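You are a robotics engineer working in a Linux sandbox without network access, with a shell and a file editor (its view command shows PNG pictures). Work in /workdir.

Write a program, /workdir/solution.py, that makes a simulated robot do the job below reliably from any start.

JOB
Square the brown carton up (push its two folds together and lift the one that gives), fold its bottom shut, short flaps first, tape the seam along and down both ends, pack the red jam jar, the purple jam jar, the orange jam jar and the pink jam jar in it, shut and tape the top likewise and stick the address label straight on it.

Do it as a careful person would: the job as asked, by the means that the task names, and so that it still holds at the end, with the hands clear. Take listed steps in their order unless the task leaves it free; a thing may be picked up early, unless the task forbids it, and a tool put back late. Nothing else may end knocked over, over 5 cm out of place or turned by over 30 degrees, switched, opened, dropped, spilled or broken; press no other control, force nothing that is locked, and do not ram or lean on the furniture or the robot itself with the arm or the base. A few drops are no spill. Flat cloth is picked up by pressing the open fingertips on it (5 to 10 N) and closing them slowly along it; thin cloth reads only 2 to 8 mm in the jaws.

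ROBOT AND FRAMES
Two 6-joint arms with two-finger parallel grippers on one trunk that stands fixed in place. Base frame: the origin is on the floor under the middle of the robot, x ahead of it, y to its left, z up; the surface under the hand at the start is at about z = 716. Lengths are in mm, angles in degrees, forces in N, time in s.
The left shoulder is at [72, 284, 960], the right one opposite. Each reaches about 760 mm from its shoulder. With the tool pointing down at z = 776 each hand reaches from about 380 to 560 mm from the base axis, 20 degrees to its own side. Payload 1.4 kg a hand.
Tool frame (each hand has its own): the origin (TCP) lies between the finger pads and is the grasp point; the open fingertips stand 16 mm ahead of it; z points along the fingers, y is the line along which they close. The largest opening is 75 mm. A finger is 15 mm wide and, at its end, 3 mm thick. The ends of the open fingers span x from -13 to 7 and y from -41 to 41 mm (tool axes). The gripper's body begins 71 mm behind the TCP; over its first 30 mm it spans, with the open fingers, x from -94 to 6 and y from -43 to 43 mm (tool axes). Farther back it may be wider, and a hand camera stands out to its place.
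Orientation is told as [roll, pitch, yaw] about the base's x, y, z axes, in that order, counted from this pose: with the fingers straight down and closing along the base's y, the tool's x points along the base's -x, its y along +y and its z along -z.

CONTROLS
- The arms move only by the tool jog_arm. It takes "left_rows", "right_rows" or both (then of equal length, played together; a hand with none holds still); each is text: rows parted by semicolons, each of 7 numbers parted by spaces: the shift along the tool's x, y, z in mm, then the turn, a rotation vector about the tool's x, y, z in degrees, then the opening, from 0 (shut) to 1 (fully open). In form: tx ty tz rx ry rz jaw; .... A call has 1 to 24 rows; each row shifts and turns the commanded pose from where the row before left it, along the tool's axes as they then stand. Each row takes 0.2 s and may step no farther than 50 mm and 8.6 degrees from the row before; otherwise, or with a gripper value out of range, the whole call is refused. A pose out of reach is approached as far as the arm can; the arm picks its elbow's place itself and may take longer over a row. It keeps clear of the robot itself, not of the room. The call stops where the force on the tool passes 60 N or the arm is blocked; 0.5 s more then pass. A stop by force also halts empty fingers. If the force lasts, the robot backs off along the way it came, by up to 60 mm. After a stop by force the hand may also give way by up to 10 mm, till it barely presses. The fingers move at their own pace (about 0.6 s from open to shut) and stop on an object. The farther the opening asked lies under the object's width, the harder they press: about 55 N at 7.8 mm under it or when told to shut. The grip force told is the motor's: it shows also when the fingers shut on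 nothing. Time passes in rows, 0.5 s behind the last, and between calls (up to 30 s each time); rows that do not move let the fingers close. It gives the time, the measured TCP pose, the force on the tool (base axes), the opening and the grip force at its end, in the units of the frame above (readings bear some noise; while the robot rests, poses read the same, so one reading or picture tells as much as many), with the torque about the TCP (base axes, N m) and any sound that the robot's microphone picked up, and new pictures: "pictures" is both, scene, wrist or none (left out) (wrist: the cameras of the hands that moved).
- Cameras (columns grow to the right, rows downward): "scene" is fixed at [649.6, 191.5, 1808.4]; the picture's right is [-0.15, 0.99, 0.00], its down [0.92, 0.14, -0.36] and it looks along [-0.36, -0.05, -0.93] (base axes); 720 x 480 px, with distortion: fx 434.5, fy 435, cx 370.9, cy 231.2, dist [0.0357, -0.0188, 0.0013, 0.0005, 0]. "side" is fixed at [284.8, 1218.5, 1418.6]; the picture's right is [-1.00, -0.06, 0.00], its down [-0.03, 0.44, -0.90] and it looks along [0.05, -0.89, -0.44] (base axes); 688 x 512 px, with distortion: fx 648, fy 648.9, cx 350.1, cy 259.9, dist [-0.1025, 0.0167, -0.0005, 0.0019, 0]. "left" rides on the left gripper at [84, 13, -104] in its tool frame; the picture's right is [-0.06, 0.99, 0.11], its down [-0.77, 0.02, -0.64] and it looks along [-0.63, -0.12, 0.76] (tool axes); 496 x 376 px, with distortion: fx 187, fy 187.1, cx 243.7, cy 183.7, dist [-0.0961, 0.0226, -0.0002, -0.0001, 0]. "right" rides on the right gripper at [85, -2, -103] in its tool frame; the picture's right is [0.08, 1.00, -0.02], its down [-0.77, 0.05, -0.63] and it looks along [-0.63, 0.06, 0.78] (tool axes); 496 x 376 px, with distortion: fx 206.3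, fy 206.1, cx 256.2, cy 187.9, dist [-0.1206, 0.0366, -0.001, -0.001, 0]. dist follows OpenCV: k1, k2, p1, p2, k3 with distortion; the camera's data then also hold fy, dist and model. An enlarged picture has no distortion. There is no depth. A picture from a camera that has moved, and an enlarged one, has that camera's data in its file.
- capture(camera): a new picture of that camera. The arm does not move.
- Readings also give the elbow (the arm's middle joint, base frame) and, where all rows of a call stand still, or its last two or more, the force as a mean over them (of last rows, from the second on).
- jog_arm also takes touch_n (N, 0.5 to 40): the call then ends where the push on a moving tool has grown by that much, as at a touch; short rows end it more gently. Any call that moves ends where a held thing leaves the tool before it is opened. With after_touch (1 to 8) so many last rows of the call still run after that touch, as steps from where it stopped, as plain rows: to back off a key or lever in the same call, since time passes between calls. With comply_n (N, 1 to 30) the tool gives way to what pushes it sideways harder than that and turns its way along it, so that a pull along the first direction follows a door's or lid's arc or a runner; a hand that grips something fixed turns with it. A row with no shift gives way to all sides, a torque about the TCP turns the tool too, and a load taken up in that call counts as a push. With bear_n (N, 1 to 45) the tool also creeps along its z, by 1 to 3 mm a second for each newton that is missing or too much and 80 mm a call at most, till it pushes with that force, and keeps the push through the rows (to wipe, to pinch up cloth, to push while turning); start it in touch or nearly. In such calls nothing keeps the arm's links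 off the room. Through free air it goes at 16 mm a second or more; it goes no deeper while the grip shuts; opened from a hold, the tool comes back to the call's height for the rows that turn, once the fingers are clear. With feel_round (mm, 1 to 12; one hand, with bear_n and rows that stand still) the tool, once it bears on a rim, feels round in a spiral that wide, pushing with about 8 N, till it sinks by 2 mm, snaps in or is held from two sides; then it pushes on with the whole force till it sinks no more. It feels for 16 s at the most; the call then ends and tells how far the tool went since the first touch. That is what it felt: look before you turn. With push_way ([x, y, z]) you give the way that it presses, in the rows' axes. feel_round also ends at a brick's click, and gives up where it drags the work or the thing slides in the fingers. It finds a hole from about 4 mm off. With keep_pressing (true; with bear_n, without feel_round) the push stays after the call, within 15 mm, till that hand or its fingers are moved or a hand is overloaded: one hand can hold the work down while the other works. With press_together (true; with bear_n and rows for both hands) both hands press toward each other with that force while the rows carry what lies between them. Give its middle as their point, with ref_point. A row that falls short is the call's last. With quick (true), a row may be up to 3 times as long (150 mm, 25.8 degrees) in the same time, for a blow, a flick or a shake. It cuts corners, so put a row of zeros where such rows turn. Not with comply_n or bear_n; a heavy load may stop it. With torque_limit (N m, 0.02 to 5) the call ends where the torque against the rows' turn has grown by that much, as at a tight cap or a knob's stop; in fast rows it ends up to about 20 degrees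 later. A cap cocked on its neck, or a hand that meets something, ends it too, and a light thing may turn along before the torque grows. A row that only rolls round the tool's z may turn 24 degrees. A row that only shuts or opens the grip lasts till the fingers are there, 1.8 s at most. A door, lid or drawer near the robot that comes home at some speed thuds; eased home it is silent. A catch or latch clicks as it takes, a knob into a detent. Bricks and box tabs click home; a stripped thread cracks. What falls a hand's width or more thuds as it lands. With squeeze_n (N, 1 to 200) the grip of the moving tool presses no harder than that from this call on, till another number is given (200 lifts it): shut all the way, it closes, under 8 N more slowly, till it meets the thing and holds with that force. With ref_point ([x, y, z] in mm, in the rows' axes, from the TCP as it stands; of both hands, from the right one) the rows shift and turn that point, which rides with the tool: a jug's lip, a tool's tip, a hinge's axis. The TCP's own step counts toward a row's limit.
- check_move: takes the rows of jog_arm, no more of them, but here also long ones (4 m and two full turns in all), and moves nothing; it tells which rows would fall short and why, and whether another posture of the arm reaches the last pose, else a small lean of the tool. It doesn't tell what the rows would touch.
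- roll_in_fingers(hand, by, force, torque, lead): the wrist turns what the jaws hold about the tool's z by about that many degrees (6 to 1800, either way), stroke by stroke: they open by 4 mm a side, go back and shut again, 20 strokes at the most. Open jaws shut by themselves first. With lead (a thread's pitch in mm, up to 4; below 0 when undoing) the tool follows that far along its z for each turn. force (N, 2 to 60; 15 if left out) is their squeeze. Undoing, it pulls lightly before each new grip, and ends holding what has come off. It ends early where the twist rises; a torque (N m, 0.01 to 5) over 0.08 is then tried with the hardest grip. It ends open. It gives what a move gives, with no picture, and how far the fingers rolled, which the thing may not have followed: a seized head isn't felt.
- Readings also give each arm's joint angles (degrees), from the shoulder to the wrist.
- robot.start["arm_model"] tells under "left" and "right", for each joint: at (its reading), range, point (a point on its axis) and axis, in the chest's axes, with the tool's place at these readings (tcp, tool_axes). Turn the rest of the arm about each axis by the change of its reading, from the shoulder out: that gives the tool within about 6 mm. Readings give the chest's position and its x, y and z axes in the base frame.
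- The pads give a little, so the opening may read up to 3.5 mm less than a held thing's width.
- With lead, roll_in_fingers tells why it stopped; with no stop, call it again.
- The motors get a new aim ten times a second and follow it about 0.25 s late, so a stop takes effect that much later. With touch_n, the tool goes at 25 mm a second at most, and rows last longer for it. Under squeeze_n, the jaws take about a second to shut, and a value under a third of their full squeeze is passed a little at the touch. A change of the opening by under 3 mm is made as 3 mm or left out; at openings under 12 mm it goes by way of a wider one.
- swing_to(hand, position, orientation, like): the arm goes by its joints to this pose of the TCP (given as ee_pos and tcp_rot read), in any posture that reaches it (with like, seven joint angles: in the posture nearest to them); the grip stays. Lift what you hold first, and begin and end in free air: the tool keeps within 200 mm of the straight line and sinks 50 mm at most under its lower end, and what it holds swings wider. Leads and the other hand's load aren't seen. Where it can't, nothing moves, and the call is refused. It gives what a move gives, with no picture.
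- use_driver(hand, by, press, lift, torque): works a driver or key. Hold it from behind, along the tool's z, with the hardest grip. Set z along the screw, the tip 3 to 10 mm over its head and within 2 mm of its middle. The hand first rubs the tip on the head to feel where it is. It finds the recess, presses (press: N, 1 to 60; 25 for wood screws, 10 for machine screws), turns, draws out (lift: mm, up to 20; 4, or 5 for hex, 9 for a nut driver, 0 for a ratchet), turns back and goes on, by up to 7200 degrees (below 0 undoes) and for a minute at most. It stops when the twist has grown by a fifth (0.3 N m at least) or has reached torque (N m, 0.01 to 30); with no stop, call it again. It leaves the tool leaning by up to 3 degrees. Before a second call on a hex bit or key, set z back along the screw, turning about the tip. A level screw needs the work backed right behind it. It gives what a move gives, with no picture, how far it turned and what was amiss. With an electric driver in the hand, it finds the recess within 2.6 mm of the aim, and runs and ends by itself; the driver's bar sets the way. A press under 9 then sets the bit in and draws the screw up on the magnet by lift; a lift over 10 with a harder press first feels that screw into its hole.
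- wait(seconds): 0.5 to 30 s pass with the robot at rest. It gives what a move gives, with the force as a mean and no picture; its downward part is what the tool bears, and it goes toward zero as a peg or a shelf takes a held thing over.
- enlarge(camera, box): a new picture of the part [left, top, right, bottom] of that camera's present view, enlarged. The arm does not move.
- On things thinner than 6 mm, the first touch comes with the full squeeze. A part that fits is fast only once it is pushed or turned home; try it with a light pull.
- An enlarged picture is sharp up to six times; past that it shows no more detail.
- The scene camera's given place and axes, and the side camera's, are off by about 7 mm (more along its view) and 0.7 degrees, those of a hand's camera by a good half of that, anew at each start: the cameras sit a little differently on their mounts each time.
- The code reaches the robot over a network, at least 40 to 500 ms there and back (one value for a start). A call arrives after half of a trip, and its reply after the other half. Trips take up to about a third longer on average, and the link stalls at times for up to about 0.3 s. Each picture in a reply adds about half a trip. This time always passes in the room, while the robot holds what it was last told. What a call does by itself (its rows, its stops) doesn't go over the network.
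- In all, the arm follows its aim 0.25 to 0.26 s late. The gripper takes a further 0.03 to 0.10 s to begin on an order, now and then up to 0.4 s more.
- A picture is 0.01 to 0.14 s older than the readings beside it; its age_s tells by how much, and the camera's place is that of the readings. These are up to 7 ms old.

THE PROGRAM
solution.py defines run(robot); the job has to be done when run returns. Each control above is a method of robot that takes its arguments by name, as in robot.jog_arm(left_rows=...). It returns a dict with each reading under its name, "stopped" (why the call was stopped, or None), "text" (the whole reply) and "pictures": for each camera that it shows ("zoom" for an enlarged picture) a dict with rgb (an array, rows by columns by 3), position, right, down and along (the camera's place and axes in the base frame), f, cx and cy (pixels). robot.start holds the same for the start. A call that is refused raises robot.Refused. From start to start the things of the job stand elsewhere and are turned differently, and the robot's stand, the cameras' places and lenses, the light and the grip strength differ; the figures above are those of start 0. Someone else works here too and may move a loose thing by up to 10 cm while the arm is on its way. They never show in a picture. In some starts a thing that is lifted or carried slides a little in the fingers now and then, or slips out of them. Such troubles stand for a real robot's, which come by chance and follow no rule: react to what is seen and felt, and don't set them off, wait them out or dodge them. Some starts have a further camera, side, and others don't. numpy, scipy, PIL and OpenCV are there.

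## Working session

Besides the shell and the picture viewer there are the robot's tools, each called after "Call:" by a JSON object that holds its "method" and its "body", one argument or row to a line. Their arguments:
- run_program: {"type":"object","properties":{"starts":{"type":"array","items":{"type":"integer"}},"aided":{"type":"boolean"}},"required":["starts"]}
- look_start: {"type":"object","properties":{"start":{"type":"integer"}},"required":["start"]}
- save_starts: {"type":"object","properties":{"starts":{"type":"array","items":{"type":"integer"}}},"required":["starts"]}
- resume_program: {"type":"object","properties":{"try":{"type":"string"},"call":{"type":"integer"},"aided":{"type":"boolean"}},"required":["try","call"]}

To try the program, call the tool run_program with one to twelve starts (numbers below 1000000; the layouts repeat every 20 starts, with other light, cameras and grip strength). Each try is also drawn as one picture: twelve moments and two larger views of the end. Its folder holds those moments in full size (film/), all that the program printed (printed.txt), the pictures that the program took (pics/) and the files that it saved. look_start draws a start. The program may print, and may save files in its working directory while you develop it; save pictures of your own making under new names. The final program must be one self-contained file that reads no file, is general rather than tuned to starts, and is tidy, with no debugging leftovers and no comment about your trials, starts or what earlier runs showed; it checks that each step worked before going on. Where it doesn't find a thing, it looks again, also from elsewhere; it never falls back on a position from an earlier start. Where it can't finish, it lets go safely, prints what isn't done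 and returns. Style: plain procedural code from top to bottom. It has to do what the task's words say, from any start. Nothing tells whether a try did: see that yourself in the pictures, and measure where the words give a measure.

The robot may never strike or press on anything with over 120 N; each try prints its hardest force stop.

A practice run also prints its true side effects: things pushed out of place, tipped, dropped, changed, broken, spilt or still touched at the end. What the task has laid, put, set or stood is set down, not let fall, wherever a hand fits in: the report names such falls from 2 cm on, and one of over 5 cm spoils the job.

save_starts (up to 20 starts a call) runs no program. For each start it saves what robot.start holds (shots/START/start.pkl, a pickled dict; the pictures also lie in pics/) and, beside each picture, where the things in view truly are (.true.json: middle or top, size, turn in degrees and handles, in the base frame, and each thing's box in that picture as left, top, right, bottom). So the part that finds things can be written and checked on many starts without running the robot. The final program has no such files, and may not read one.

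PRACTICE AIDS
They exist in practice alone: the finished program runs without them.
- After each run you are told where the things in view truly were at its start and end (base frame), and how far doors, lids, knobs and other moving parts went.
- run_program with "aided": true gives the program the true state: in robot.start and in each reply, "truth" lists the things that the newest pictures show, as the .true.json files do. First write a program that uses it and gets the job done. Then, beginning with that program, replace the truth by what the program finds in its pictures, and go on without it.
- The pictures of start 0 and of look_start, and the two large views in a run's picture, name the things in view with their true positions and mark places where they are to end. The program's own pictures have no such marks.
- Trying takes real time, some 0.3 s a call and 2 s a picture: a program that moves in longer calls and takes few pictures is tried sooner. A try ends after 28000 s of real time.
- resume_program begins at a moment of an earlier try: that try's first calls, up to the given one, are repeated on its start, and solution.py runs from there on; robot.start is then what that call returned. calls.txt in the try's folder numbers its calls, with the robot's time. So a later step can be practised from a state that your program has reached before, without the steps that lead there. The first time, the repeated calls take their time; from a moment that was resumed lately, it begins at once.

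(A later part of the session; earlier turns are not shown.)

```bash
cd /workdir && cat src/e_plan.py src/f_square.py
```

```text
# ---------------------------------------------------------------- holds, and places that leave room for them

def hold(hand, point, R, jaw=0.0, push=0 * UP, at=FINGERTIP):
    """What a hand is to do, told in the axes of the thing that it works on."""
    return hand, point, R, jaw, push, at


def shifted(holds, by, back=0.0):
    """Holds moved aside and drawn back along the fingers, without their push."""
    return [hold(hand, point + by - back * R[:, 2], R, jaw, at=at) for hand, point, R, jaw, _, at in holds]


def opposed(left, right, squeeze):
    """Two holds that also squeeze along the level line between them."""
    line = unit((right[1] - left[1]) * (1, 1, 0)) * squeeze
    return [(*one[:4], one[4] + side * line, one[5]) for one, side in ((left, 1), (right, -1))]


ROOM = (0 * X, np.eye(3))


def moved(frame, holds):
    """Holds on a thing, told in the axes in which its frame is."""
    origin, A = frame
    return [(hand, origin + A @ point, A @ R, jaw, A @ push, at) for hand, point, R, jaw, push, at in holds]


def waypoints(frame, holds):
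    ways = {}
    for one in moved(frame, holds):
        ways.setdefault(one[0], []).append(tip(*one))
    return ways


def reach(robot, frame, holds, **options):
    """Swings the hands to a hold each."""
    swing(robot, **{hand: way[0] for hand, way in waypoints(frame, holds).items()}, **options)


def work(robot, frame, *stages, step=12.0, **options):
    """Moves the hands through their holds, stage by stage."""
    move(robot, **waypoints(frame, sum(stages, [])), step=step, **options)


def home_in(robot, frame, holds, touch=0 * X, step=8.0, **options):
    """Moves a hand through holds and on, till it has made up its lag behind the last one.
    Gives the frame, moved to where the hand met the thing in the direction of a touch."""
    hand, point, R, jaw, push, at = holds[-1]
    work(robot, frame, holds, step=step, **options)
    lead = 0 * X
    for _ in range(4):
        lag = point - (fingertip(hand, at) - frame[0]) @ frame[1]
        met = touch * (lag @ touch)
        log("   lag", fm(lag))  #DEV
        if norm(lag) > 45:
            break
        if norm(lag - met) < 6:
            return frame[0] - frame[1] @ met, frame[1]
        lead = lead + 0.8 * (lag - met)
        work(robot, frame, [hold(hand, point + lead, R, jaw, push, at)], step=step)
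    if norm(lag - met) > 15:
        raise Trouble("the hand is held back")
    return frame[0] - frame[1] @ met, frame[1]


def approach(robot, frame, holds, locate):
    """Brings the hands near a thing and looks again from there, till it has stayed where it was. Gives its frame."""
    for _ in range(4):
        reach(robot, frame, holds)
        before, frame = frame, locate(robot)
        if norm(frame[0] - before[0]) < 10 and norm(rotvec(before[1].T @ frame[1])) < 6:
            return frame
    raise Trouble("the thing does not stay in its place")


def take_up(frame, holds, spheres, weight=0.0, middle=FINGERTIP):
    """Notes what a hand has taken with a hold: its balls and middle in the tool's axes, and where it can be put back."""
    hand = holds[0][0]
    S["load"][hand], S["taken"][hand] = (spheres, weight * UP, middle), moved(frame, holds)


def let_loose(hand):
    S["load"][hand] = EMPTY
    S["taken"].pop(hand, None)


def sweep(first, last, step=8):
    return np.linspace(first, last, 2 + int(abs(last - first) / step))


def grid(*ranges):
    return np.stack(np.meshgrid(*ranges, indexing="ij"), axis=-1).reshape(-1, len(ranges)).astype(float)


def placed(places, local):
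    """Balls given in a thing's own axes, for each x, y and yaw of it on the table."""
    middles = local[:, :3] @ about(2, -places[..., 2]) + (places * (1, 1, 0) + UP * S["table"])[..., None, :]
    return np.concatenate([middles, np.broadcast_to(local[:, 3:], middles.shape[:-1] + (1,))], axis=-1)


def best_place(places, bulk, stages, but=(), cost=0.0):
    """The place of a thing that leaves most room round its bulk and for the hands at the stages of a step, and that room.
    Degrees to a joint's limit count like millimetres."""
    A, spheres = about(2, places[:, 2]), placed(places, bulk)

    def postures(hand, point, R, jaw, push, at):
        q = joints(hand, places * (1, 1, 0) + UP * S["table"] + A @ (point - R @ at), A @ R)
        return hand, q + give(hand, q, push * UP, at), jaw

    stages = [[postures(*one) for one in stage] for stage in stages]
    least = np.vstack([room(spheres, None, but)[1:], (on_map(S["on table"], spheres) + 6 * bulk[:, 2]).min(axis=1),
                       *[slack(q).min(axis=1) + 20 for stage in stages for _, q, _ in stage]]).min(axis=0).clip(None, 30)
    checked = np.zeros(len(places), bool)
    while not checked[best := (least - cost).argmax()]:
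        some = np.argsort(np.where(checked, np.inf, cost - least))[:60]
        checked[some] = True
        for stage in stages:
            arms = {hand: balls(hand, q[some], jaw) for hand, q, jaw in stage}
            gaps = [room(arm, hand, but)[1:] for hand, arm in arms.items()]
            for gap in gaps:
                gap[0] += 15
            gaps += [balls_gap(*arms.values()) + 10] if len(arms) == 2 else []
            least[some] = np.vstack([least[some], *gaps]).min(axis=0)
    return places[best], least[best]


def ease(holds, but=("carton",)):
    """The least room that holds, told in the room's axes, leave the hands."""
    arms = [(hand, joints(hand, point - R @ at, R), jaw) for hand, point, R, jaw, _, at in holds]
    return min(min(slack(q).min() + 20, room(balls(hand, q, jaw), hand, but)[1:].min() + 10) for hand, q, jaw in arms)


def easiest(options, stages_of, enough=25):
    """The first option whose stages leave the hands enough room, or else most."""
    return max(options, key=lambda option: min(ease(sum(stages_of(option), [])), enough))


# ---------------------------------------------------------------- keeping track of the carton

def note_carton(numbers):
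    S["carton"], S["things"]["carton"] = numbers, list(zip(*carton_slabs(numbers)))


def relocated(view, numbers):
    """The carton's numbers after a search for its shape all round the place where it was."""
    seen, found = from_above(view, card), []
    for turned in range(-40, 41, 8):
        trial = numbers + turned * np.eye(15)[YAW]
        inside = distance_inside(covered(view, carton_slabs(trial), 0))
        weights = np.where(inside > 0, np.where(inside < 20, 1, 0.4), -1.0 * (inside > -20)).astype(np.float32)
        _, score, _, (j, i) = cv2.minMaxLoc(cv2.matchTemplate(np.pad(seen, 45), weights, cv2.TM_CCORR))
        trial[:2] += vec(i - 45, j - 45) * CELL * (view["eye"][2] - numbers[2]) / (view["eye"][2] - S["table"])
        found.append((score, *trial))
    return vec(*max(found)[1:])


def see_carton(robot, doubt, cameras=(), free=HANDS):
    """Measures the carton's numbers that are in doubt. If it is not plain to see, the free hands make way and look as well."""
    for _ in range(2):
        middle = carton_slabs(S["carton"])[0].mean(axis=0)
        views = [look(robot, "scene", middle, 300)] + [look(robot, camera) for camera in cameras]
        fits = [fit(views, brown, carton_slabs, S["carton"], doubt, (24, 14, 8, 5, 4))]
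        if fits[0][2] < 0.8:
            fits.append(fit(views, brown, carton_slabs, relocated(views[0], S["carton"]), doubt, (24, 14, 8, 5, 4)))
        numbers, cover, share = max(fits, key=lambda found: found[2])
        tell_carton(views, numbers, doubt, cover, [f[2] for f in fits])  #DEV
        if share > 0.55 and cover[0, 0] + cover[1, 1] < 16:
            return note_carton(numbers)
        cameras = free
        swing(robot, **{hand: watching(hand, middle) for hand in free})
    raise Trouble("the carton was not found")


def see_lying(robot):
    """The frame of the carton that lies on its front wall."""
    see_carton(robot, vec(20, 20, 0, 8, 0, 0, 20 * (S["carton"][SKEW] > 5), 0, 2, 10, 2, 0, 2, 2, 2))
    return lying(carton_place(), 0)


def carton_place():
    return S["carton"][[0, 1, YAW]]


# ---------------------------------------------------------------- squaring up

NEAR_PAD = vec(0, 37.5, 6)


def face_holder(force):
    return [hold("left", vec(75, 25, 9), lean(X, 40, -Y - X), 0.0, -UP * force)]


def flap_lifter(angle, force):
    """The open right hand with its near pad against the edge of the upper layer's long flap."""
    inward, onward = vec(0, cos(angle), -sin(angle)), vec(0, sin(angle), cos(angle))
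    push = force * (inward * np.interp(angle, (10, 45), (1, 0.1)) + onward * np.interp(angle, (0, 4, 25), (-0.4, 0.4, 1.7)))
    return [hold("right", vec(160, -HALF_HIGH, 9.5) - FLAP * inward, lean(Y, 14 + angle / 3, X), 1.0, push, NEAR_PAD)]


def layer_holder(x, force):
    return [hold("left", vec(x, -111, CARD), axes(vec(0.4, 0.68, -1), 0.15 * Y - X), 0.0, -UP * force)]


def fold_pusher(angle):
    push = vec(-np.interp(angle, (10, 45), (11, 6)), 0, np.interp(angle, (2, 14, 40), (0, 2, 0)))
    return [hold("right", vec(100 + 150 * cos(angle), -100, 150 * sin(angle) - 5), lean(-X, 15, -Y), 0.0, push)]


def wall_pusher(angle, force):
    part = np.interp(angle, (40, 90), (0, 1))
    point = 100 * X + (150 - 20 * part) * vec(cos(angle), 0, sin(angle)) - (1 - part) * vec(5, 0, 12) - 15 * Y
    push = force * (part * vec(-sin(angle), 0, cos(angle)) - 1.5 * (1 - part) * X)
    return [hold("right", point, lean(-X, 36, 0.5 * X - Y), 0.0, push)]


def squaring_place(places):
    """The best of some places for squaring the flat carton up, and the room there."""
    bulk = grid(np.linspace(-100, 250, 9), np.linspace(-124, 124, 7), [15], [0])
    bulk = np.vstack([bulk * (1, 1, 0.3, 1), *[grid([-103 - rise], np.linspace(-120, 120, 7), [rise], [-8]) for rise in (30, 58, 80, 106)]])
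    stages = [face_holder(20) + shifted(flap_lifter(0, 0), -12 * Y), face_holder(20) + flap_lifter(70, 0),
              layer_holder(78, 22) + shifted(fold_pusher(2), 16 * X), fold_pusher(75), layer_holder(30, 22)]
    return best_place(places, bulk, stages, ("carton",), norm((places - carton_place()) * (1, 1, 3)) / 60)


def drag_flat(robot):
    """Slides the flat carton under two fingertips to where both hands can work on it."""
    def fingers(place, down=0.0, onward=vec(0, 0, 0), up=0.0):
        points, ahead = placed(np.array([place, place + onward / 10]), np.array([(-70, 25, 8, 0), (215, 25, 8, 0)]))[..., :3]
        lengths = norm(ahead - points)[:, None] + 0.2
        pushes = down * (0.4 + lengths / lengths.max()) * (0.66 * (ahead - points) / lengths - UP)
        return [tip(hand, point + UP * up, outward(hand, point), 0.0, push) for hand, point, push in zip(HANDS, points, pushes)]

    goal, most = squaring_place(grid(np.arange(420, 540, 10), np.arange(-90, 240, 10), np.arange(-110, -69, 5)))
    log("flat goal", fm(goal), round(most))  #DEV
    for _ in range(4):
        if squaring_place(carton_place()[None])[1] > min(most - 5, 15):
            return
        swing(robot, *fingers(carton_place(), up=60))
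        see_lying(robot)
        start = carton_place()
        stages = [fingers(start, up=30), fingers(start), fingers(start, 4)]
        stages += [fingers(place, 6, goal - start) for place in np.linspace(start, goal, 6)]
        move(robot, *map(list, zip(*stages, fingers(goal, 4), fingers(goal), fingers(goal, up=60))), step=10)
        note_carton(np.r_[goal[:2], S["carton"][2], goal[2], S["carton"][TIP:]])
        see_lying(robot)


def open_folds(robot):
    """Bends up a flap of the upper layer, pins the lower layer there, and pushes the far fold in and up."""
    beside = shifted(flap_lifter(0, 0), -12 * Y)
    hover = shifted(face_holder(0) + beside, 45 * UP)
    frame = approach(robot, lying(carton_place(), 0), hover, see_lying)
    work(robot, frame, hover, face_holder(0) + beside, face_holder(20) + beside)
    work(robot, frame, flap_lifter(0, 0), *[flap_lifter(angle, 4) for angle in (0, *sweep(4, 66))], step=7, or_less=True)
    peek(robot, "lifted")  #DEV
    work(robot, frame, face_holder(20) + flap_lifter(52, 0), face_holder(0) + shifted(flap_lifter(45, 0), vec(0, -15, 15)),
         shifted(face_holder(0) + flap_lifter(45, 0), vec(0, 0, 70)))
    S["carton"][BOTTOM][2] = -34
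    beside = shifted(fold_pusher(2), 16 * X)
    hover = shifted(layer_holder(78, 0), 0, 50) + shifted(beside, 45 * UP)
    frame = approach(robot, see_lying(robot), hover, see_lying)
    work(robot, frame, hover, layer_holder(78, 0) + beside, layer_holder(78, 22) + shifted(fold_pusher(2), -3 * UP))
    peek(robot, "pinned")  #DEV
    work(robot, frame, *map(fold_pusher, sweep(2, 75)), step=7)
    peek(robot, "opened")  #DEV
    work(robot, frame, layer_holder(78, 22) + shifted(fold_pusher(65), 70 * X), layer_holder(78, 0), shifted(layer_holder(78, 0), 0, 50))
    S["carton"][SKEW] = 28


def set_creases(robot):
    """Pushes the half-open carton far over and holds it there, so that it springs back to square."""
    skew = S["carton"][SKEW]
    beside = shifted(wall_pusher(skew, 0), 35 * X)
    hover = shifted(layer_holder(30, 0), 0, 50) + shifted(beside, 30 * UP)
    frame = approach(robot, lying(carton_place(), 0), hover, see_lying)
    work(robot, frame, hover, layer_holder(30, 0) + beside, layer_holder(30, 22) + wall_pusher(skew, 0))
    work(robot, frame, *[wall_pusher(angle, 4) for angle in sweep(skew, 140)])
    peek(robot, "over")  #DEV
    robot.wait(seconds=25)
    work(robot, frame, *[wall_pusher(angle, 2) for angle in sweep(132, 84)], shifted(wall_pusher(75, 0), 60 * X))
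    work(robot, frame, layer_holder(30, 0), shifted(layer_holder(30, 0), 0, 50))
    S["carton"][SKEW] = 88


def square_up(robot):
    for _ in range(8):
        see_lying(robot)
        if S["carton"][SKEW] > 78:
            return
        if S["carton"][SKEW] > 17:
            set_creases(robot)
        else:
            drag_flat(robot)
            open_folds(robot)
    raise Trouble("the carton does not stay square")
```

```bash
cd /workdir && cat src/g_fold.py
```

```text
# ---------------------------------------------------------------- standing the carton up

# A standing carton's frame lies at its middle, with x along the seam, away from the robot. The flaps that are up count as the top ones.
ON_FLAPS, ON_BOTTOM, HALF_BULK = HALF_HIGH + FLAP, HALF_HIGH + CARD, vec(104, 79, 125)


def resting(middle, turned, skew, below, above):
    """The numbers of a carton with its middle at a place."""
    numbers = np.r_[0, 0, 0, turned, skew, np.full(4, below), above]
    numbers[PLACE] = middle - carton_slabs(numbers)[0][:4].mean(axis=0)
    return numbers


def carton_frame():
    return carton_slabs(S["carton"])[0][:4].mean(axis=0), about(2, S["carton"][YAW])


def see_standing(robot, cameras=HANDS, free=None):
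    taped = S["carton"][BOTTOM][0] > 45
    doubt = np.r_[20, 20, 1.0 * taped, 10, 1.5 * taped, 0, 1 if taped else 12, np.zeros(4), np.full(4, 4)]
    see_carton(robot, doubt, cameras, cameras if free is None else free)
    return carton_frame()


def watch_carton(robot, hands=HANDS):
    swing(robot, **{hand: watching(hand, carton_frame()[0]) for hand in hands})


def flap_pinch(hand, end, slant, jaw, askew=0.0, skew=90.0):
    """A hand's fingers astride the upright short flap at the far (1) or the near (-1) end, slanting in from the hand's side."""
    side, A = (1 if hand == "left" else -1), about(2, 90 - skew)
    point = end * HALF_LONG * X + side * 15 * A[:, 1] + 102 * UP
    return [hold(hand, point, A @ about(1, askew) @ lean(-side * Y, slant, side * Y), jaw, at=0 * X)]


SLANTS = (52, 60, 44, 68, 36)


def uprighting(hand):
    """The frames through which the carton goes from lying to standing, told by the short wall that a hand holds."""
    wall, W, _ = (part[3 if hand == "left" else 1] for part in carton_slabs(S["carton"]))
    B = np.column_stack([W[:, 2], -W[:, 0], -W[:, 1]])
    goal, E = lying(S["spot"] - (0, 0, 10), ON_FLAPS)
    frames = [(wall + HALF_LONG * B[:, 0], B)]
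    for part in np.linspace(0, 1, 13):
        A = from_rotvec(rotvec(E @ B.T) * part) @ B
        middle = wall + (goal - HALF_LONG * E[:, 0] - wall) * part + HALF_LONG * A[:, 0]
        middle[2] = S["table"] + np.interp(part, (0, 0.5, 1), (8, 25, 16)) + np.abs(A[2]) @ HALF_BULK
        frames.append((middle, A))
    return frames + [(middle - 14 * UP, A)]


def stand_up(robot):
    """Takes the squared carton by a bottom flap and stands it on its top flaps."""
    def merit(option):
        hand, slant, askew = option
        holds = [moved(frame, flap_pinch(hand, -1, slant, 0.8, askew))[0] for frame in uprighting(hand)[::2]]
        return min(ease(holds), 20) - askew / 3

    hand, slant, askew = max([(hand, slant, askew) for hand in HANDS[::-1] for slant in SLANTS for askew in range(0, 30, 5)], key=merit)
    log("pinch", hand, slant, askew, round(merit((hand, slant, askew)) + askew / 3))  #DEV
    around, pinch = (flap_pinch(hand, -1, slant, jaw, askew) for jaw in (0.8, 0.0))
    swing(robot, **{other(hand): aside(other(hand))})
    approach(robot, uprighting(hand)[0], shifted(around, 0, 70), lambda robot: see_lying(robot) and uprighting(hand)[0])
    frames = uprighting(hand)
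    work(robot, frames[0], shifted(around, 0, 70), around)
    grip(robot, **{hand: 0.0})
    peek(robot, "pinched")  #DEV
    if opening(hand) < 1.0:
        raise Trouble("the flap was missed")
    work(robot, ROOM, *[moved(frame, pinch) for frame in frames[1:]], step=15)
    peek(robot, "stood")  #DEV
    grip(robot, **{hand: 0.8})
    work(robot, frames[-1], shifted(around, 30 * UP, 45))
    side = 1 if hand == "left" else -1
    note_carton(resting(lying(S["spot"], ON_FLAPS)[0], (S["spot"][2] - 10 - 12 * side, 90, 0), 90 - 12 * side, 0, -15 * vec(1 + side, 0, 1 - side, 0)))


def set_right(robot):
    """Takes the open carton by both short flaps and stands it square on the spot where it is worked on."""
    for _ in range(4):
        watch_carton(robot)
        frame, skew = see_standing(robot), S["carton"][SKEW]
        goal = lying(S["spot"], frame[0][2] - S["table"])
        if norm(frame[0] - goal[0]) < 16 and abs(S["carton"][YAW] - S["spot"][2]) < 5 and abs(skew - 90) < 3:
            return
        grasps = [(hand, end, easiest(SLANTS, lambda slant: [moved(at, flap_pinch(hand, end, slant, 0.8, 0, skew)) for at in (frame, goal)]))
                  for hand, end in zip(HANDS, (1, -1))]

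        def pinches(jaw, skew):
            return sum((flap_pinch(*grasp, jaw, 0, skew) for grasp in grasps), [])

        frame = approach(robot, frame, shifted(pinches(0.8, skew), 35 * UP, 45), see_standing)
        work(robot, frame, pinches(0.8, skew))
        grip(robot, 0.0, 0.0)
        peek(robot, "both")  #DEV
        work(robot, ROOM, moved(frame, shifted(pinches(0.0, skew), 10 * UP)), moved(goal, shifted(pinches(0.0, 90 - 0.8 * (skew - 90)), 10 * UP)),
             moved(goal, shifted(pinches(0.0, 90), 10 * UP) + pinches(0.0, 90)), degrees=4)
        peek(robot, "trued")  #DEV
        grip(robot, 0.6, 0.6)
        work(robot, goal, shifted(pinches(0.6, 90), 35 * UP, 45))
        note_carton(resting(goal[0], (S["spot"][2], 90, 0), 90, S["carton"][BOTTOM][0], S["carton"][TOP]))
    raise Trouble("the carton does not stand square")


# ---------------------------------------------------------------- folding

def flap_push(hand, hinge, out, angle, radius, R, force, jaw=0.0, at=FINGERTIP):
    """A finger on the outside of a flap that is folded in by an angle, with the downward part of its force."""
    point = hinge + (UP * cos(angle) - out * sin(angle)) * radius + (out * cos(angle) + UP * sin(angle)) * 3 + UP * 4 * sin(angle)
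    return hold(hand, point, R, jaw, -UP * force * max(sin(angle), 0), at)


def level_part(angle, force):
    """The level part of the force that folds a flap."""
    return force * min(angle / 12, 1) * cos(angle)


def far_folder(angle, force, jaw=1.0, tilt=0.0):
    """The open left hand with one finger on the far short flap; its other finger comes down on the near one."""
    return flap_push("left", vec(HALF_LONG, 14, 44.4), X, angle, 62, about(1, -tilt) @ lean(-Y, 28, Y), force, jaw, vec(0, 3 + 37 * jaw, 16))


def far_bender(angle, jaw, force=0.0):
    """The left hand's fingers astride the far short flap, turning with it."""
    A = about(1, -angle)
    return hold("left", vec(HALF_LONG, 14, 44.4) + 58 * A[:, 2], A @ lean(-Y, 28, Y), jaw, -UP * force)


def near_folder(angle, force):
    return flap_push("right", vec(-HALF_LONG, -12, 44.4), -X, angle, np.interp(angle, (35, 90), (68, 48)), lean(vec(1, 0.4, 0), 45, -Y), force)


def left_folder(angle, force):
    return flap_push("left", vec(0, HALF_SHORT, HALF_HIGH), Y, angle, np.interp(angle, (35, 90), (67, 54)), lean(-Y, 38, -X), force)


def right_folder(angle, force):
    return flap_push("right", vec(0, -HALF_SHORT, HALF_HIGH), -Y, angle, np.interp(angle, (20, 90), (62, 46)), lean(vec(0.47, 1, 0), 42, -X), force)


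def seam_holder(angle, force, x=30.0, radius=76.0):
    """The right hand's fingers on the edge of the right long flap; when it is shut, they lie across the seam."""
    way = vec(0.21, 1, 0)
    one = flap_push("right", vec(x, -HALF_SHORT, HALF_HIGH), -Y, angle, radius, lean(way, 48, way), 0, 0.0, vec(-10, 0, 7))
    return [(*one[:4], force * vec(0, cos(angle), -sin(angle)), one[5])]


def sink(robot, hand, height, most):
    """Presses the fingertips down to a height, with no more than so many newtons."""
    for _ in range(4):
        point, down = fingertip(hand), -felt(hand)[2]
        if point[2] < height + 3 or down > most - 2:
            return
        move(robot, **{hand: tip(hand, vec(*point[:2], max(height, point[2] - 12)), pose(hand)[1], None, -UP * min(down + 1, most - 4))})


def as_held(hand, frame):
    """The hold with which a hand now presses down."""
    return moved((-frame[0] @ frame[1], frame[1].T), [hold(hand, fingertip(hand), pose(hand)[1], None, felt(hand) * UP)])[0]


def fold_short_flaps(robot):
    """Holds the far short flap while the near one is folded, then folds it too. The open left hand is left holding both down."""
    ready = [far_bender(0, 0.7)] + shifted([near_folder(0, 0)], -30 * X)
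    frame = approach(robot, carton_frame(), shifted(ready, 55 * UP), see_standing)
    work(robot, frame, shifted(ready, 40 * UP), ready)
    grip(robot, 0.0)
    if opening("left") < 1.0:
        raise Trouble("the flap was missed")
    work(robot, frame, *[opposed(far_bender(0, 0.0, 7), near_folder(angle, 3.5), level_part(angle, 5)) for angle in sweep(0, 92, 4)])
    sink(robot, "right", frame[0][2] + 46, 12)
    peek(robot, "near")  #DEV
    work(robot, frame, [far_bender(angle, 0.0, 5) for angle in sweep(0, 42)], degrees=4)
    peek(robot, "bent")  #DEV
    work(robot, frame, *[opposed(far_folder(44, 4, jaw, min(42, 84 * (1 - jaw))), as_held("right", frame), 1.5) for jaw in np.linspace(0.2, 1, 9)])
    peek(robot, "opened")  #DEV
    S["carton"][TOP][1::2] = 94
    for _ in range(3):
        holding = as_held("right", frame)
        work(robot, frame, *[opposed(far_folder(angle, 3), holding, level_part(angle, 3)) for angle in sweep(46, 92, 4)])
        sink(robot, "left", frame[0][2] + 46, 14)
        peek(robot, "far")  #DEV
        frame = see_standing(robot, ())
        log("off", fm(as_held("left", frame)[1]))  #DEV
        if abs(as_held("left", frame)[1][0]) < 7:
            break
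        work(robot, frame, shifted([as_held("left", frame)], 50 * UP), shifted([far_folder(46, 0)], 8 * UP))
    work(robot, frame, shifted([near_folder(90, 0)], vec(-15, 0, 40)), shifted([near_folder(90, 0)], vec(-55, 0, 110)), step=15)
    sink(robot, "left", frame[0][2] + 40, 22)
    peek(robot, "short", ("scene", "left", "right"))  #DEV


def fold_long_flaps(robot):
    """Folds the long flaps over the short ones; the right hand is left holding the seam shut."""
    flare = min(S["carton"][TOP][2], 0)
    frame = see_standing(robot, ("right",))
    holding = as_held("left", frame)
    reach(robot, frame, shifted([right_folder(flare, 0)], vec(0, -35, 55)))
    work(robot, frame, shifted([right_folder(flare, 0)], -30 * Y))
    work(robot, frame, *[opposed(holding, right_folder(angle, 6), min((angle - flare) / 2, 5.5) * cos(angle)) for angle in sweep(flare, 45, 4)])
    peek(robot, "right")  #DEV
    leaving = [hold("left", point, holding[2], 1.0) for point in (vec(0, 35, 100), vec(0, 70, 165))]
    leaving += shifted([left_folder(0, 0)], vec(0, 35, 60)) + shifted([left_folder(0, 0)], 30 * Y)
    work(robot, frame, leaving, [right_folder(angle, 7) for angle in (50, 60, 78, 88)], step=15)
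    peek(robot, "out")  #DEV
    work(robot, frame, *[opposed(left_folder(angle, 7), right_folder(88, 11), level_part(angle, 6)) for angle in sweep(0, 92, 4)],
         [left_folder(92, 11), right_folder(90, 9)])
    S["carton"][TOP] = 90
    robot.wait(seconds=6)
    frame = see_standing(robot, ())
    work(robot, frame, *[shifted([right_folder(angle, 0)], UP * (90 - angle) / 3) for angle in (75, 60, 45)])
    S["things"].pop("carton")
    reach(robot, frame, shifted(seam_holder(48, 0), 12 * UP))
    work(robot, frame, *[seam_holder(angle, (angle - 45) / 8) for angle in sweep(50, 90)], seam_holder(90, 16))
    work(robot, frame, [left_folder(90, 0)], shifted([left_folder(90, 0)], vec(0, 60, 70)), step=15)
    note_carton(S["carton"])
    peek(robot, "held", ("scene", "left", "right"))  #DEV
```

```bash
cd /workdir && cat src/h_tape.py src/i_pack.py
```

```text
# ---------------------------------------------------------------- the tape gun

def gun_grasp(for_taping, jaw):
    """The left hand on the gun's handle. For taping it has to sit the other way round, for which the gun must lie across the arm's way."""
    point, R = (vec(-44, -17, -3), lean(X, 8, X)) if for_taping else (vec(-44, -17, 5), lean(X, 3, -X))
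    return [hold("left", point, R, jaw, at=0 * X)]


def gun_in_hand(for_taping):
    """The gun's frame in the tool's axes, as a grasp should leave it."""
    _, point, R, *_ = gun_grasp(for_taping, 0.0)[0]
    return -point @ R, R.T


def see_gun(robot):
    S["gun"] = search(robot, "tape gun", find_gun, "left")
    S["things"]["gun"] = gun_boxes(S["gun"])
    return lying(S["gun"], GUN_HEIGHT)


def slide_gun(robot, by):
    """Slides the gun under a fingertip on its hub, for places where the robot's beam is in the way of a grasp."""
    def finger(along=0.0, down=0.0, onward=0.0):
        middle, A = lying(S["gun"], GUN_HEIGHT)
        point = middle + A @ HUB + 26 * UP + by * along - 12 * unit(by)
        return [hold("left", point, outward("left", point), 0.0, unit(by) * onward - UP * down)]

    reach(robot, ROOM, shifted(finger(), 70 * UP))
    see_gun(robot)
    work(robot, ROOM, shifted(finger(), 30 * UP), finger(), finger(0, 20), finger(0, 20, 12), finger(1, 20, 12), finger(1, 15), finger(1),
         shifted(finger(1), 70 * UP), step=9)
    peek_gun(robot, "slid")  #DEV
    see_gun(robot)


def short_of_room(place):
    """How much farther out than at a place the gun has to lie for the hand to get round its handle."""
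    return next((out for out in range(0, 100, 5) if ease(moved(lying(place + out * X, GUN_HEIGHT), gun_grasp(False, 1.0)), S["things"]) > 8), 0)


def take_gun(robot, for_taping):
    if not for_taping and short_of_room(S["gun"]):
        slide_gun(robot, (short_of_room(S["gun"]) + 15) * X)
    around = gun_grasp(for_taping, 1.0)
    frame = approach(robot, lying(S["gun"], GUN_HEIGHT), shifted(around, 75 * UP), see_gun)
    work(robot, frame, shifted(around, 50 * UP), around)
    grip(robot, 0.0)
    if not 12 < opening("left") < 32:
        raise Trouble("the tape gun was missed")
    S["in hand"] = origin, A = gun_in_hand(for_taping)
    S["things"].pop("gun")
    take_up(frame, gun_grasp(for_taping, 0.0), np.column_stack([origin + GUN_BALLS[:, :3] @ A.T, GUN_BALLS[:, 3]]), 4, origin + A @ vec(16, -15, 0))
    work(robot, frame, shifted(gun_grasp(for_taping, 0.0), 40 * UP))
    peek_gun(robot, "taken")  #DEV


def lay_gun(robot, for_taping, place):
    frame = lying(place, GUN_HEIGHT)
    reach(robot, frame, shifted(gun_grasp(for_taping, 0.0), 40 * UP), step=22)
    work(robot, frame, gun_grasp(for_taping, 0.0), step=8)
    let_loose("left")
    work(robot, frame, gun_grasp(for_taping, 0.0))
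    grip(robot, 0.8)
    work(robot, frame, shifted(gun_grasp(for_taping, 0.8), 75 * UP))
    S["gun"], S["things"]["gun"] = place, gun_boxes(place)
    peek_gun(robot, "laid")  #DEV


def roller_hold(x, z, slant, push=0 * X, y=0.0):
    """The gun with its roller at a place over the seam, its nose slanting down and back."""
    origin, A = S["in hand"]
    nose, back = -vec(cos(slant), 0, sin(slant)), vec(-sin(slant), 0, cos(slant))
    return [hold("left", vec(x, y, z), np.column_stack([nose, back, np.cross(nose, back)]) @ A.T, 0.0, vec(*push), origin + A @ (ROLLER + vec(0, -2.5, 4)))]


def tape_ran():
    """Whether tape was heard to come off the roll, and not to part, since this was last asked."""
    heard, S["heard"] = S["heard"], []
    return "rip" in heard and "snap" not in heard


def tape_near_half(robot, frame):
    """Rolls the tape up the near wall and on to the middle of the seam. Gives the carton's frame as the roller felt it, and whether the tape ran."""
    home_in(robot, frame, roller_hold(-100, 90, 82, y=60) + roller_hold(-135, 80, 82), step=15)
    home_in(robot, frame, roller_hold(-135, 7, 82))
    frame = home_in(robot, frame, roller_hold(-115.5, 7, 82, (5, 0, 0)), X)
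    peek_gun(robot, "press", frame)  #DEV
    S["heard"].clear()
    home_in(robot, frame, roller_hold(-115.5, 42, 82, (5, 0, 1)) + roller_hold(-112, 60, 82, (3, 0, 0.5)) + roller_hold(-90, 66, 82), step=6)
    on_wall = tape_ran()
    frame = home_in(robot, frame, roller_hold(-87, 62, 82, (0.5, 0, -6)) + roller_hold(-25, 62, 76, (0.5, 0, -6)), UP, step=6)
    peek_gun(robot, "half", frame)  #DEV
    return frame, on_wall and tape_ran()


def tape_far_half(robot, frame):
    """Rolls the tape on to the seam's end and down the far wall, and tips the gun till its blade cuts. Tells whether it did."""
    frame = home_in(robot, frame, roller_hold(30, 62, 65, (0.5, 0, -6)) + roller_hold(55, 62, 50, (0.5, 0, -6)), UP, degrees=3)
    home_in(robot, frame, roller_hold(88, 62, 32, (0, 0, -5)) + roller_hold(108, 62, 30, (0, 0, -2)) + roller_hold(124, 56, 30) + roller_hold(124, 40, 30), degrees=3)
    on_top = tape_ran()
    frame = home_in(robot, frame, roller_hold(115.5, 39, 32, (-5, 0, -1), -4), X)
    peek_gun(robot, "wall", frame)  #DEV
    round_edge = tape_ran()
    home_in(robot, frame, roller_hold(115.5, 10, 32, (-5, 0, -1), -4))
    whole = on_top and round_edge and tape_ran()
    for slant in (50, 56, 62, 68):
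        if "snap" not in S["heard"]:
            work(robot, frame, roller_hold(115.5, 12, slant, (-5, 0, -1), -4), step=8, degrees=3)
    peek_gun(robot, "cut", frame)  #DEV
    work(robot, frame, roller_hold(115.5, 12, 50), roller_hold(140, 15, 45), roller_hold(140, 100, 45), step=8)
    return whole and "snap" in S["heard"]


def tape_seam(robot):
    """Lays one strip of tape up the near wall, along the seam and down the far wall. The right hand holds the carton and makes way for it."""
    holding, beside, (middle, A) = seam_holder(90, 0), seam_holder(90, 0, 0, 21), carton_frame()
    for off in (0, -7, 7, 0):
        take_gun(robot, True)
        reach(robot, (middle, A), roller_hold(-60, 100, 78, y=170), step=25)
        frame, ran = tape_near_half(robot, (middle + off * A[:, 1], A))
        if ran and holding is not beside:
            work(robot, (middle, A), holding, shifted(holding + beside, 15 * UP), beside, seam_holder(90, 14, 0, 21), step=8)
            holding = beside
        if ran:
            ran = tape_far_half(robot, frame)
            work(robot, frame, roller_hold(20, 150, 60, y=170), step=25)
        else:
            work(robot, frame, roller_hold(-25, 62, 76), roller_hold(-25, 100, 90), roller_hold(-60, 100, 78, y=170))
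        lay_gun(robot, True, S["park"])
        if ran:
            return work(robot, frame, beside, shifted(beside, vec(0, -50, 70)))
    raise Trouble("the tape did not run from end to end")


# ---------------------------------------------------------------- turning the carton over

def wall_clamp(x, z, squeeze, out=0.0, bearing=0.0):
    """Fingertips on both long walls, between which the carton can swing."""
    return opposed(hold("left", vec(x, 78.5 + out, z), lean(vec(0.3, -1, 0), 48, -X), 0.0, UP * bearing),
                   hold("right", vec(x, -78.5 - out, z), lean(vec(0.3, 1, 0), 48, -X), 0.0, UP * bearing), squeeze)


def turn_over(robot):
    """Lifts the carton by two points under its middle of mass, so that its bottom swings down, and sets it down on that."""
    frame = approach(robot, carton_frame(), wall_clamp(-25, 90, 0, 40), see_standing)
    goal = lying(S["spot"], 0)
    work(robot, frame, wall_clamp(-25, -60, 0, 30), wall_clamp(-25, -60, 0), wall_clamp(-25, -60, 5), step=10)
    peek(robot, "clamped")  #DEV
    work(robot, goal, wall_clamp(-45, 190, 5, 0, 0.5), step=10)
    S["carton"][TIP] = -90
    peek(robot, "lifted", ("scene", "left"))  #DEV
    robot.wait(seconds=3)
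    peek(robot, "swung", ("scene", "left"))  #DEV
    work(robot, goal, wall_clamp(-45, 165, 5), wall_clamp(-10, 140, 5), wall_clamp(25, 106, 5), step=6)
    peek(robot, "down", ("scene", "left"))  #DEV
    work(robot, goal, wall_clamp(25, 110, 0), wall_clamp(25, 115, 0, 35), wall_clamp(25, 230, 0, 45))
    note_carton(resting(lying(S["spot"], ON_BOTTOM)[0], (S["spot"][2], 90, 0), 90, 90, np.zeros(4)))


# ---------------------------------------------------------------- where to work

def work_spot():
    """Where on the table the standing carton can be folded, taped and turned over."""
    S["in hand"] = gun_in_hand(True)
    stages = [[far_bender(0, 0.7)], shifted([near_folder(0, 0)], -30 * X), shifted([left_folder(0, 0)], 30 * Y), shifted([right_folder(0, 0)], -30 * Y),
              [left_folder(92, 11), right_folder(88, 9)], seam_holder(90, 16), seam_holder(90, 14, 0, 21)]
    stages += [roller_hold(*at) for at in ((-130, 80, 82), (-125, 5, 82), (-20, 62, 76), (128, 62, 30), (128, -3, 32), (115, -3, 54))]
    stages = [moved((height * UP, np.eye(3)), stage) for height in (ON_FLAPS, ON_BOTTOM) for stage in stages]
    bulk = grid(np.linspace(-104, 104, 5), np.linspace(-79, 79, 4), (0, 60, 170), [10])
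    places = grid(np.arange(380, 480, 10), np.arange(-130, 170, 10), np.arange(16, 50, 4))
    return best_place(places, bulk, stages, ("carton",), norm((places - (425, -40, 28)) * (1, 0.4, 3)) / 10)


def gun_park():
    """Where the gun can lie across the left arm's way, clear of the work."""
    bulk = np.vstack([GUN_BALLS + (0, 0, GUN_HEIGHT, 0), [(*point, 0) for point in (HUB, ROLLER, vec(-10, -15, 0))]])
    stages = [shifted(gun_grasp(for_taping, 0.8), height * UP) for for_taping in (False, True) for height in (GUN_HEIGHT, 100)]
    places = grid(np.arange(200, 620, 16), np.arange(100, 640, 16), np.r_[-132:-30:8, 40:140:8])
    return best_place(places, bulk, stages, ("gun",), norm(places - S["gun"]) / 40)


# ---------------------------------------------------------------- packing the jars

JAMS = {"red": (1.05, 0.2, -0.8), "purple": (0.4, -0.1, -0.9), "orange": (0.7, 0.85, -0.4), "pink": (0.85, -0.1, -0.3)}
SLOTS = {"red": (46, 36), "purple": (46, -36), "orange": (-46, 36), "pink": (-46, -36)}
ON_LID = vec(-2, 0, -3)


def jam_samples(view, lids, lid):
    """The colours that a picture shows of a jar's side, between its lid and its paper band."""
    toward = atan(*(view["eye"] - lid[:3])[1::-1]) + np.linspace(-45, 45, 9)
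    points = lid[:3] + lid[3] * np.array([(1.08 * cos(angle), 1.08 * sin(angle), -down) for angle in toward for down in (0.75, 0.9, 1.05)])
    nearer = jar_boxes([one for one in lids if norm(one[:3] - view["eye"]) < norm(lid[:3] - view["eye"])])
    seen = in_sight(view, points) & ~pierced(view, points, joined(disc(lid[:3] - 10 * UP, lid[3] + 3), *[slab(*box) for box in nearer]))
    return sample(view["hues"], project(view, points[None]))[0][seen]


def first_jar(robot, lids, colours):
    """The lid of the jar with the first of the colours."""
    views = []
    for count in (3, 6) if len(lids) > 1 else ():
        for q in survey_postures(robot, "right", np.array(lids)[:, :3] - 20 * UP, (0.5, 0.7), 260, count):
            swing(robot, right=(*forward("right", q), 0.0))
            views.append(look(robot, "right"))
        samples = [np.vstack([jam_samples(view, lids, lid) for view in views]) for lid in lids]
        if min(map(len, samples)) >= 12:
            seen, known = np.array([np.median(some, axis=0) for some in samples]), np.array([JAMS[colour] for colour in colours])
            log("jams", *[fm(lid[:2]) + fm(x * 100) + str(len(k)) for lid, x, k in zip(lids, seen, samples)], fm(sorted((seen[list(order)] * known).sum() for order in itertools.permutations(range(len(lids))))[-2:], 2))  #DEV
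            return lids[max(itertools.permutations(range(len(lids))), key=lambda order: (seen[list(order)] * known).sum())[0]]
    if len(lids) > 1:
        raise Trouble("the jams' colours cannot be seen")
    return lids[0]


def jar_grasp(lid):
    """The tool's axes for taking a jar by its lid, as upright as the reach and the neighbours allow."""
    def merit(option):
        R = about(2, option[0]) @ about(1, option[1]) @ about(0, option[2]) @ DOWN_POSE
        least = ease([hold("right", lid[:3] + UP * rise, R, 1.0, at=ON_LID) for rise in (0, 28)], ())
        return min(least, 16) + min(least, 24) / 4 - norm(option[1:]) / 2 - abs(wrap(option[0])) / 100, R

    best = max(grid(np.arange(-180, 180, 12), (0, 5, -5, 10, -10, 16, -16), (0, 6, -6)), key=lambda option: merit(option)[0])
    log("grasp", fm(best), "%.0f" % merit(best)[0])  #DEV
    return merit(best)[1]


def take_jar(robot, colours):
    """Takes the jar of the first of the colours that are left, and gives its height."""
    for _ in range(4):
        lids = see_jars(robot, overview(robot), len(colours))
        lid = first_jar(robot, lids, colours)
        others = jar_boxes([one for one in lids if one is not lid])
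        S["things"]["jars"] = others
        R = jar_grasp(lid)
        S["things"]["jars"] = jar_boxes(lids)
        swing(robot, watching("left", carton_frame()[0], 40), tip("right", lid[:3] + 55 * UP, R, 1.0))
        again = find_lids(look(robot, "right"), lid, 45, lid[2] - S["table"], lid[3] + np.arange(-0.5, 2.1, 0.5))
        if again and norm(again[0][:2] - lid[:2]) < 12:
            break
    else:
        raise Trouble("the jar does not stay in its place")
    height, around = JAR_SHAPE * lid[3], [hold("right", lid[:3], R, 1.0, at=ON_LID)]
    home_in(robot, ROOM, shifted(around, 28 * UP))
    work(robot, ROOM, around, step=8)
    grip(robot, right=0.0)
    peek_jars(robot, "gripped")  #DEV
    if abs(opening("right") - 2 * lid[3]) > 7:
        raise Trouble("the jar was missed")
    S["things"]["jars"] = others
    take_up(ROOM, [hold("right", lid[:3], R, at=ON_LID)], np.array([(*ON_LID - down * R[2], lid[3] + 4) for down in (22, height - 22)]), 1.4, -30 * R[2])
    work(robot, ROOM, [hold("right", lid[:3] + UP * rise, R, at=ON_LID) for rise in (28, 98)])
    return ON_LID - height * R[2]


def pack_jar(robot, colour):
    foot = take_jar(robot, list(JAMS)[list(JAMS).index(colour):])
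    x, y = SLOTS[colour]

    def lowered(height, jaw=0.0):
        return [hold("right", vec(x, y, height + 2 * CARD - ON_BOTTOM), axes(-UP, y * Y), jaw, at=foot)]

    def locate(robot):
        return see_standing(robot, ("left",), free=())

    frame = approach(robot, locate(robot), lowered(192), locate)
    home_in(robot, frame, lowered(188))
    home_in(robot, frame, sum(map(lowered, np.linspace(165, 45, 5)), []), step=12)
    work(robot, frame, lowered(20), lowered(-2), step=8)
    peek_jars(robot, "in", frame)  #DEV
    if opening("right") < 35:
        raise Trouble("the jar was lost")
    let_loose("right")
    work(robot, frame, lowered(0))
    jaw = (opening("right") + 14) / 75
    grip(robot, right=jaw)
    work(robot, frame, *[lowered(height, jaw) for height in np.linspace(25, 160, 6)], step=15)
    peek_jars(robot, "out", frame)  #DEV
```

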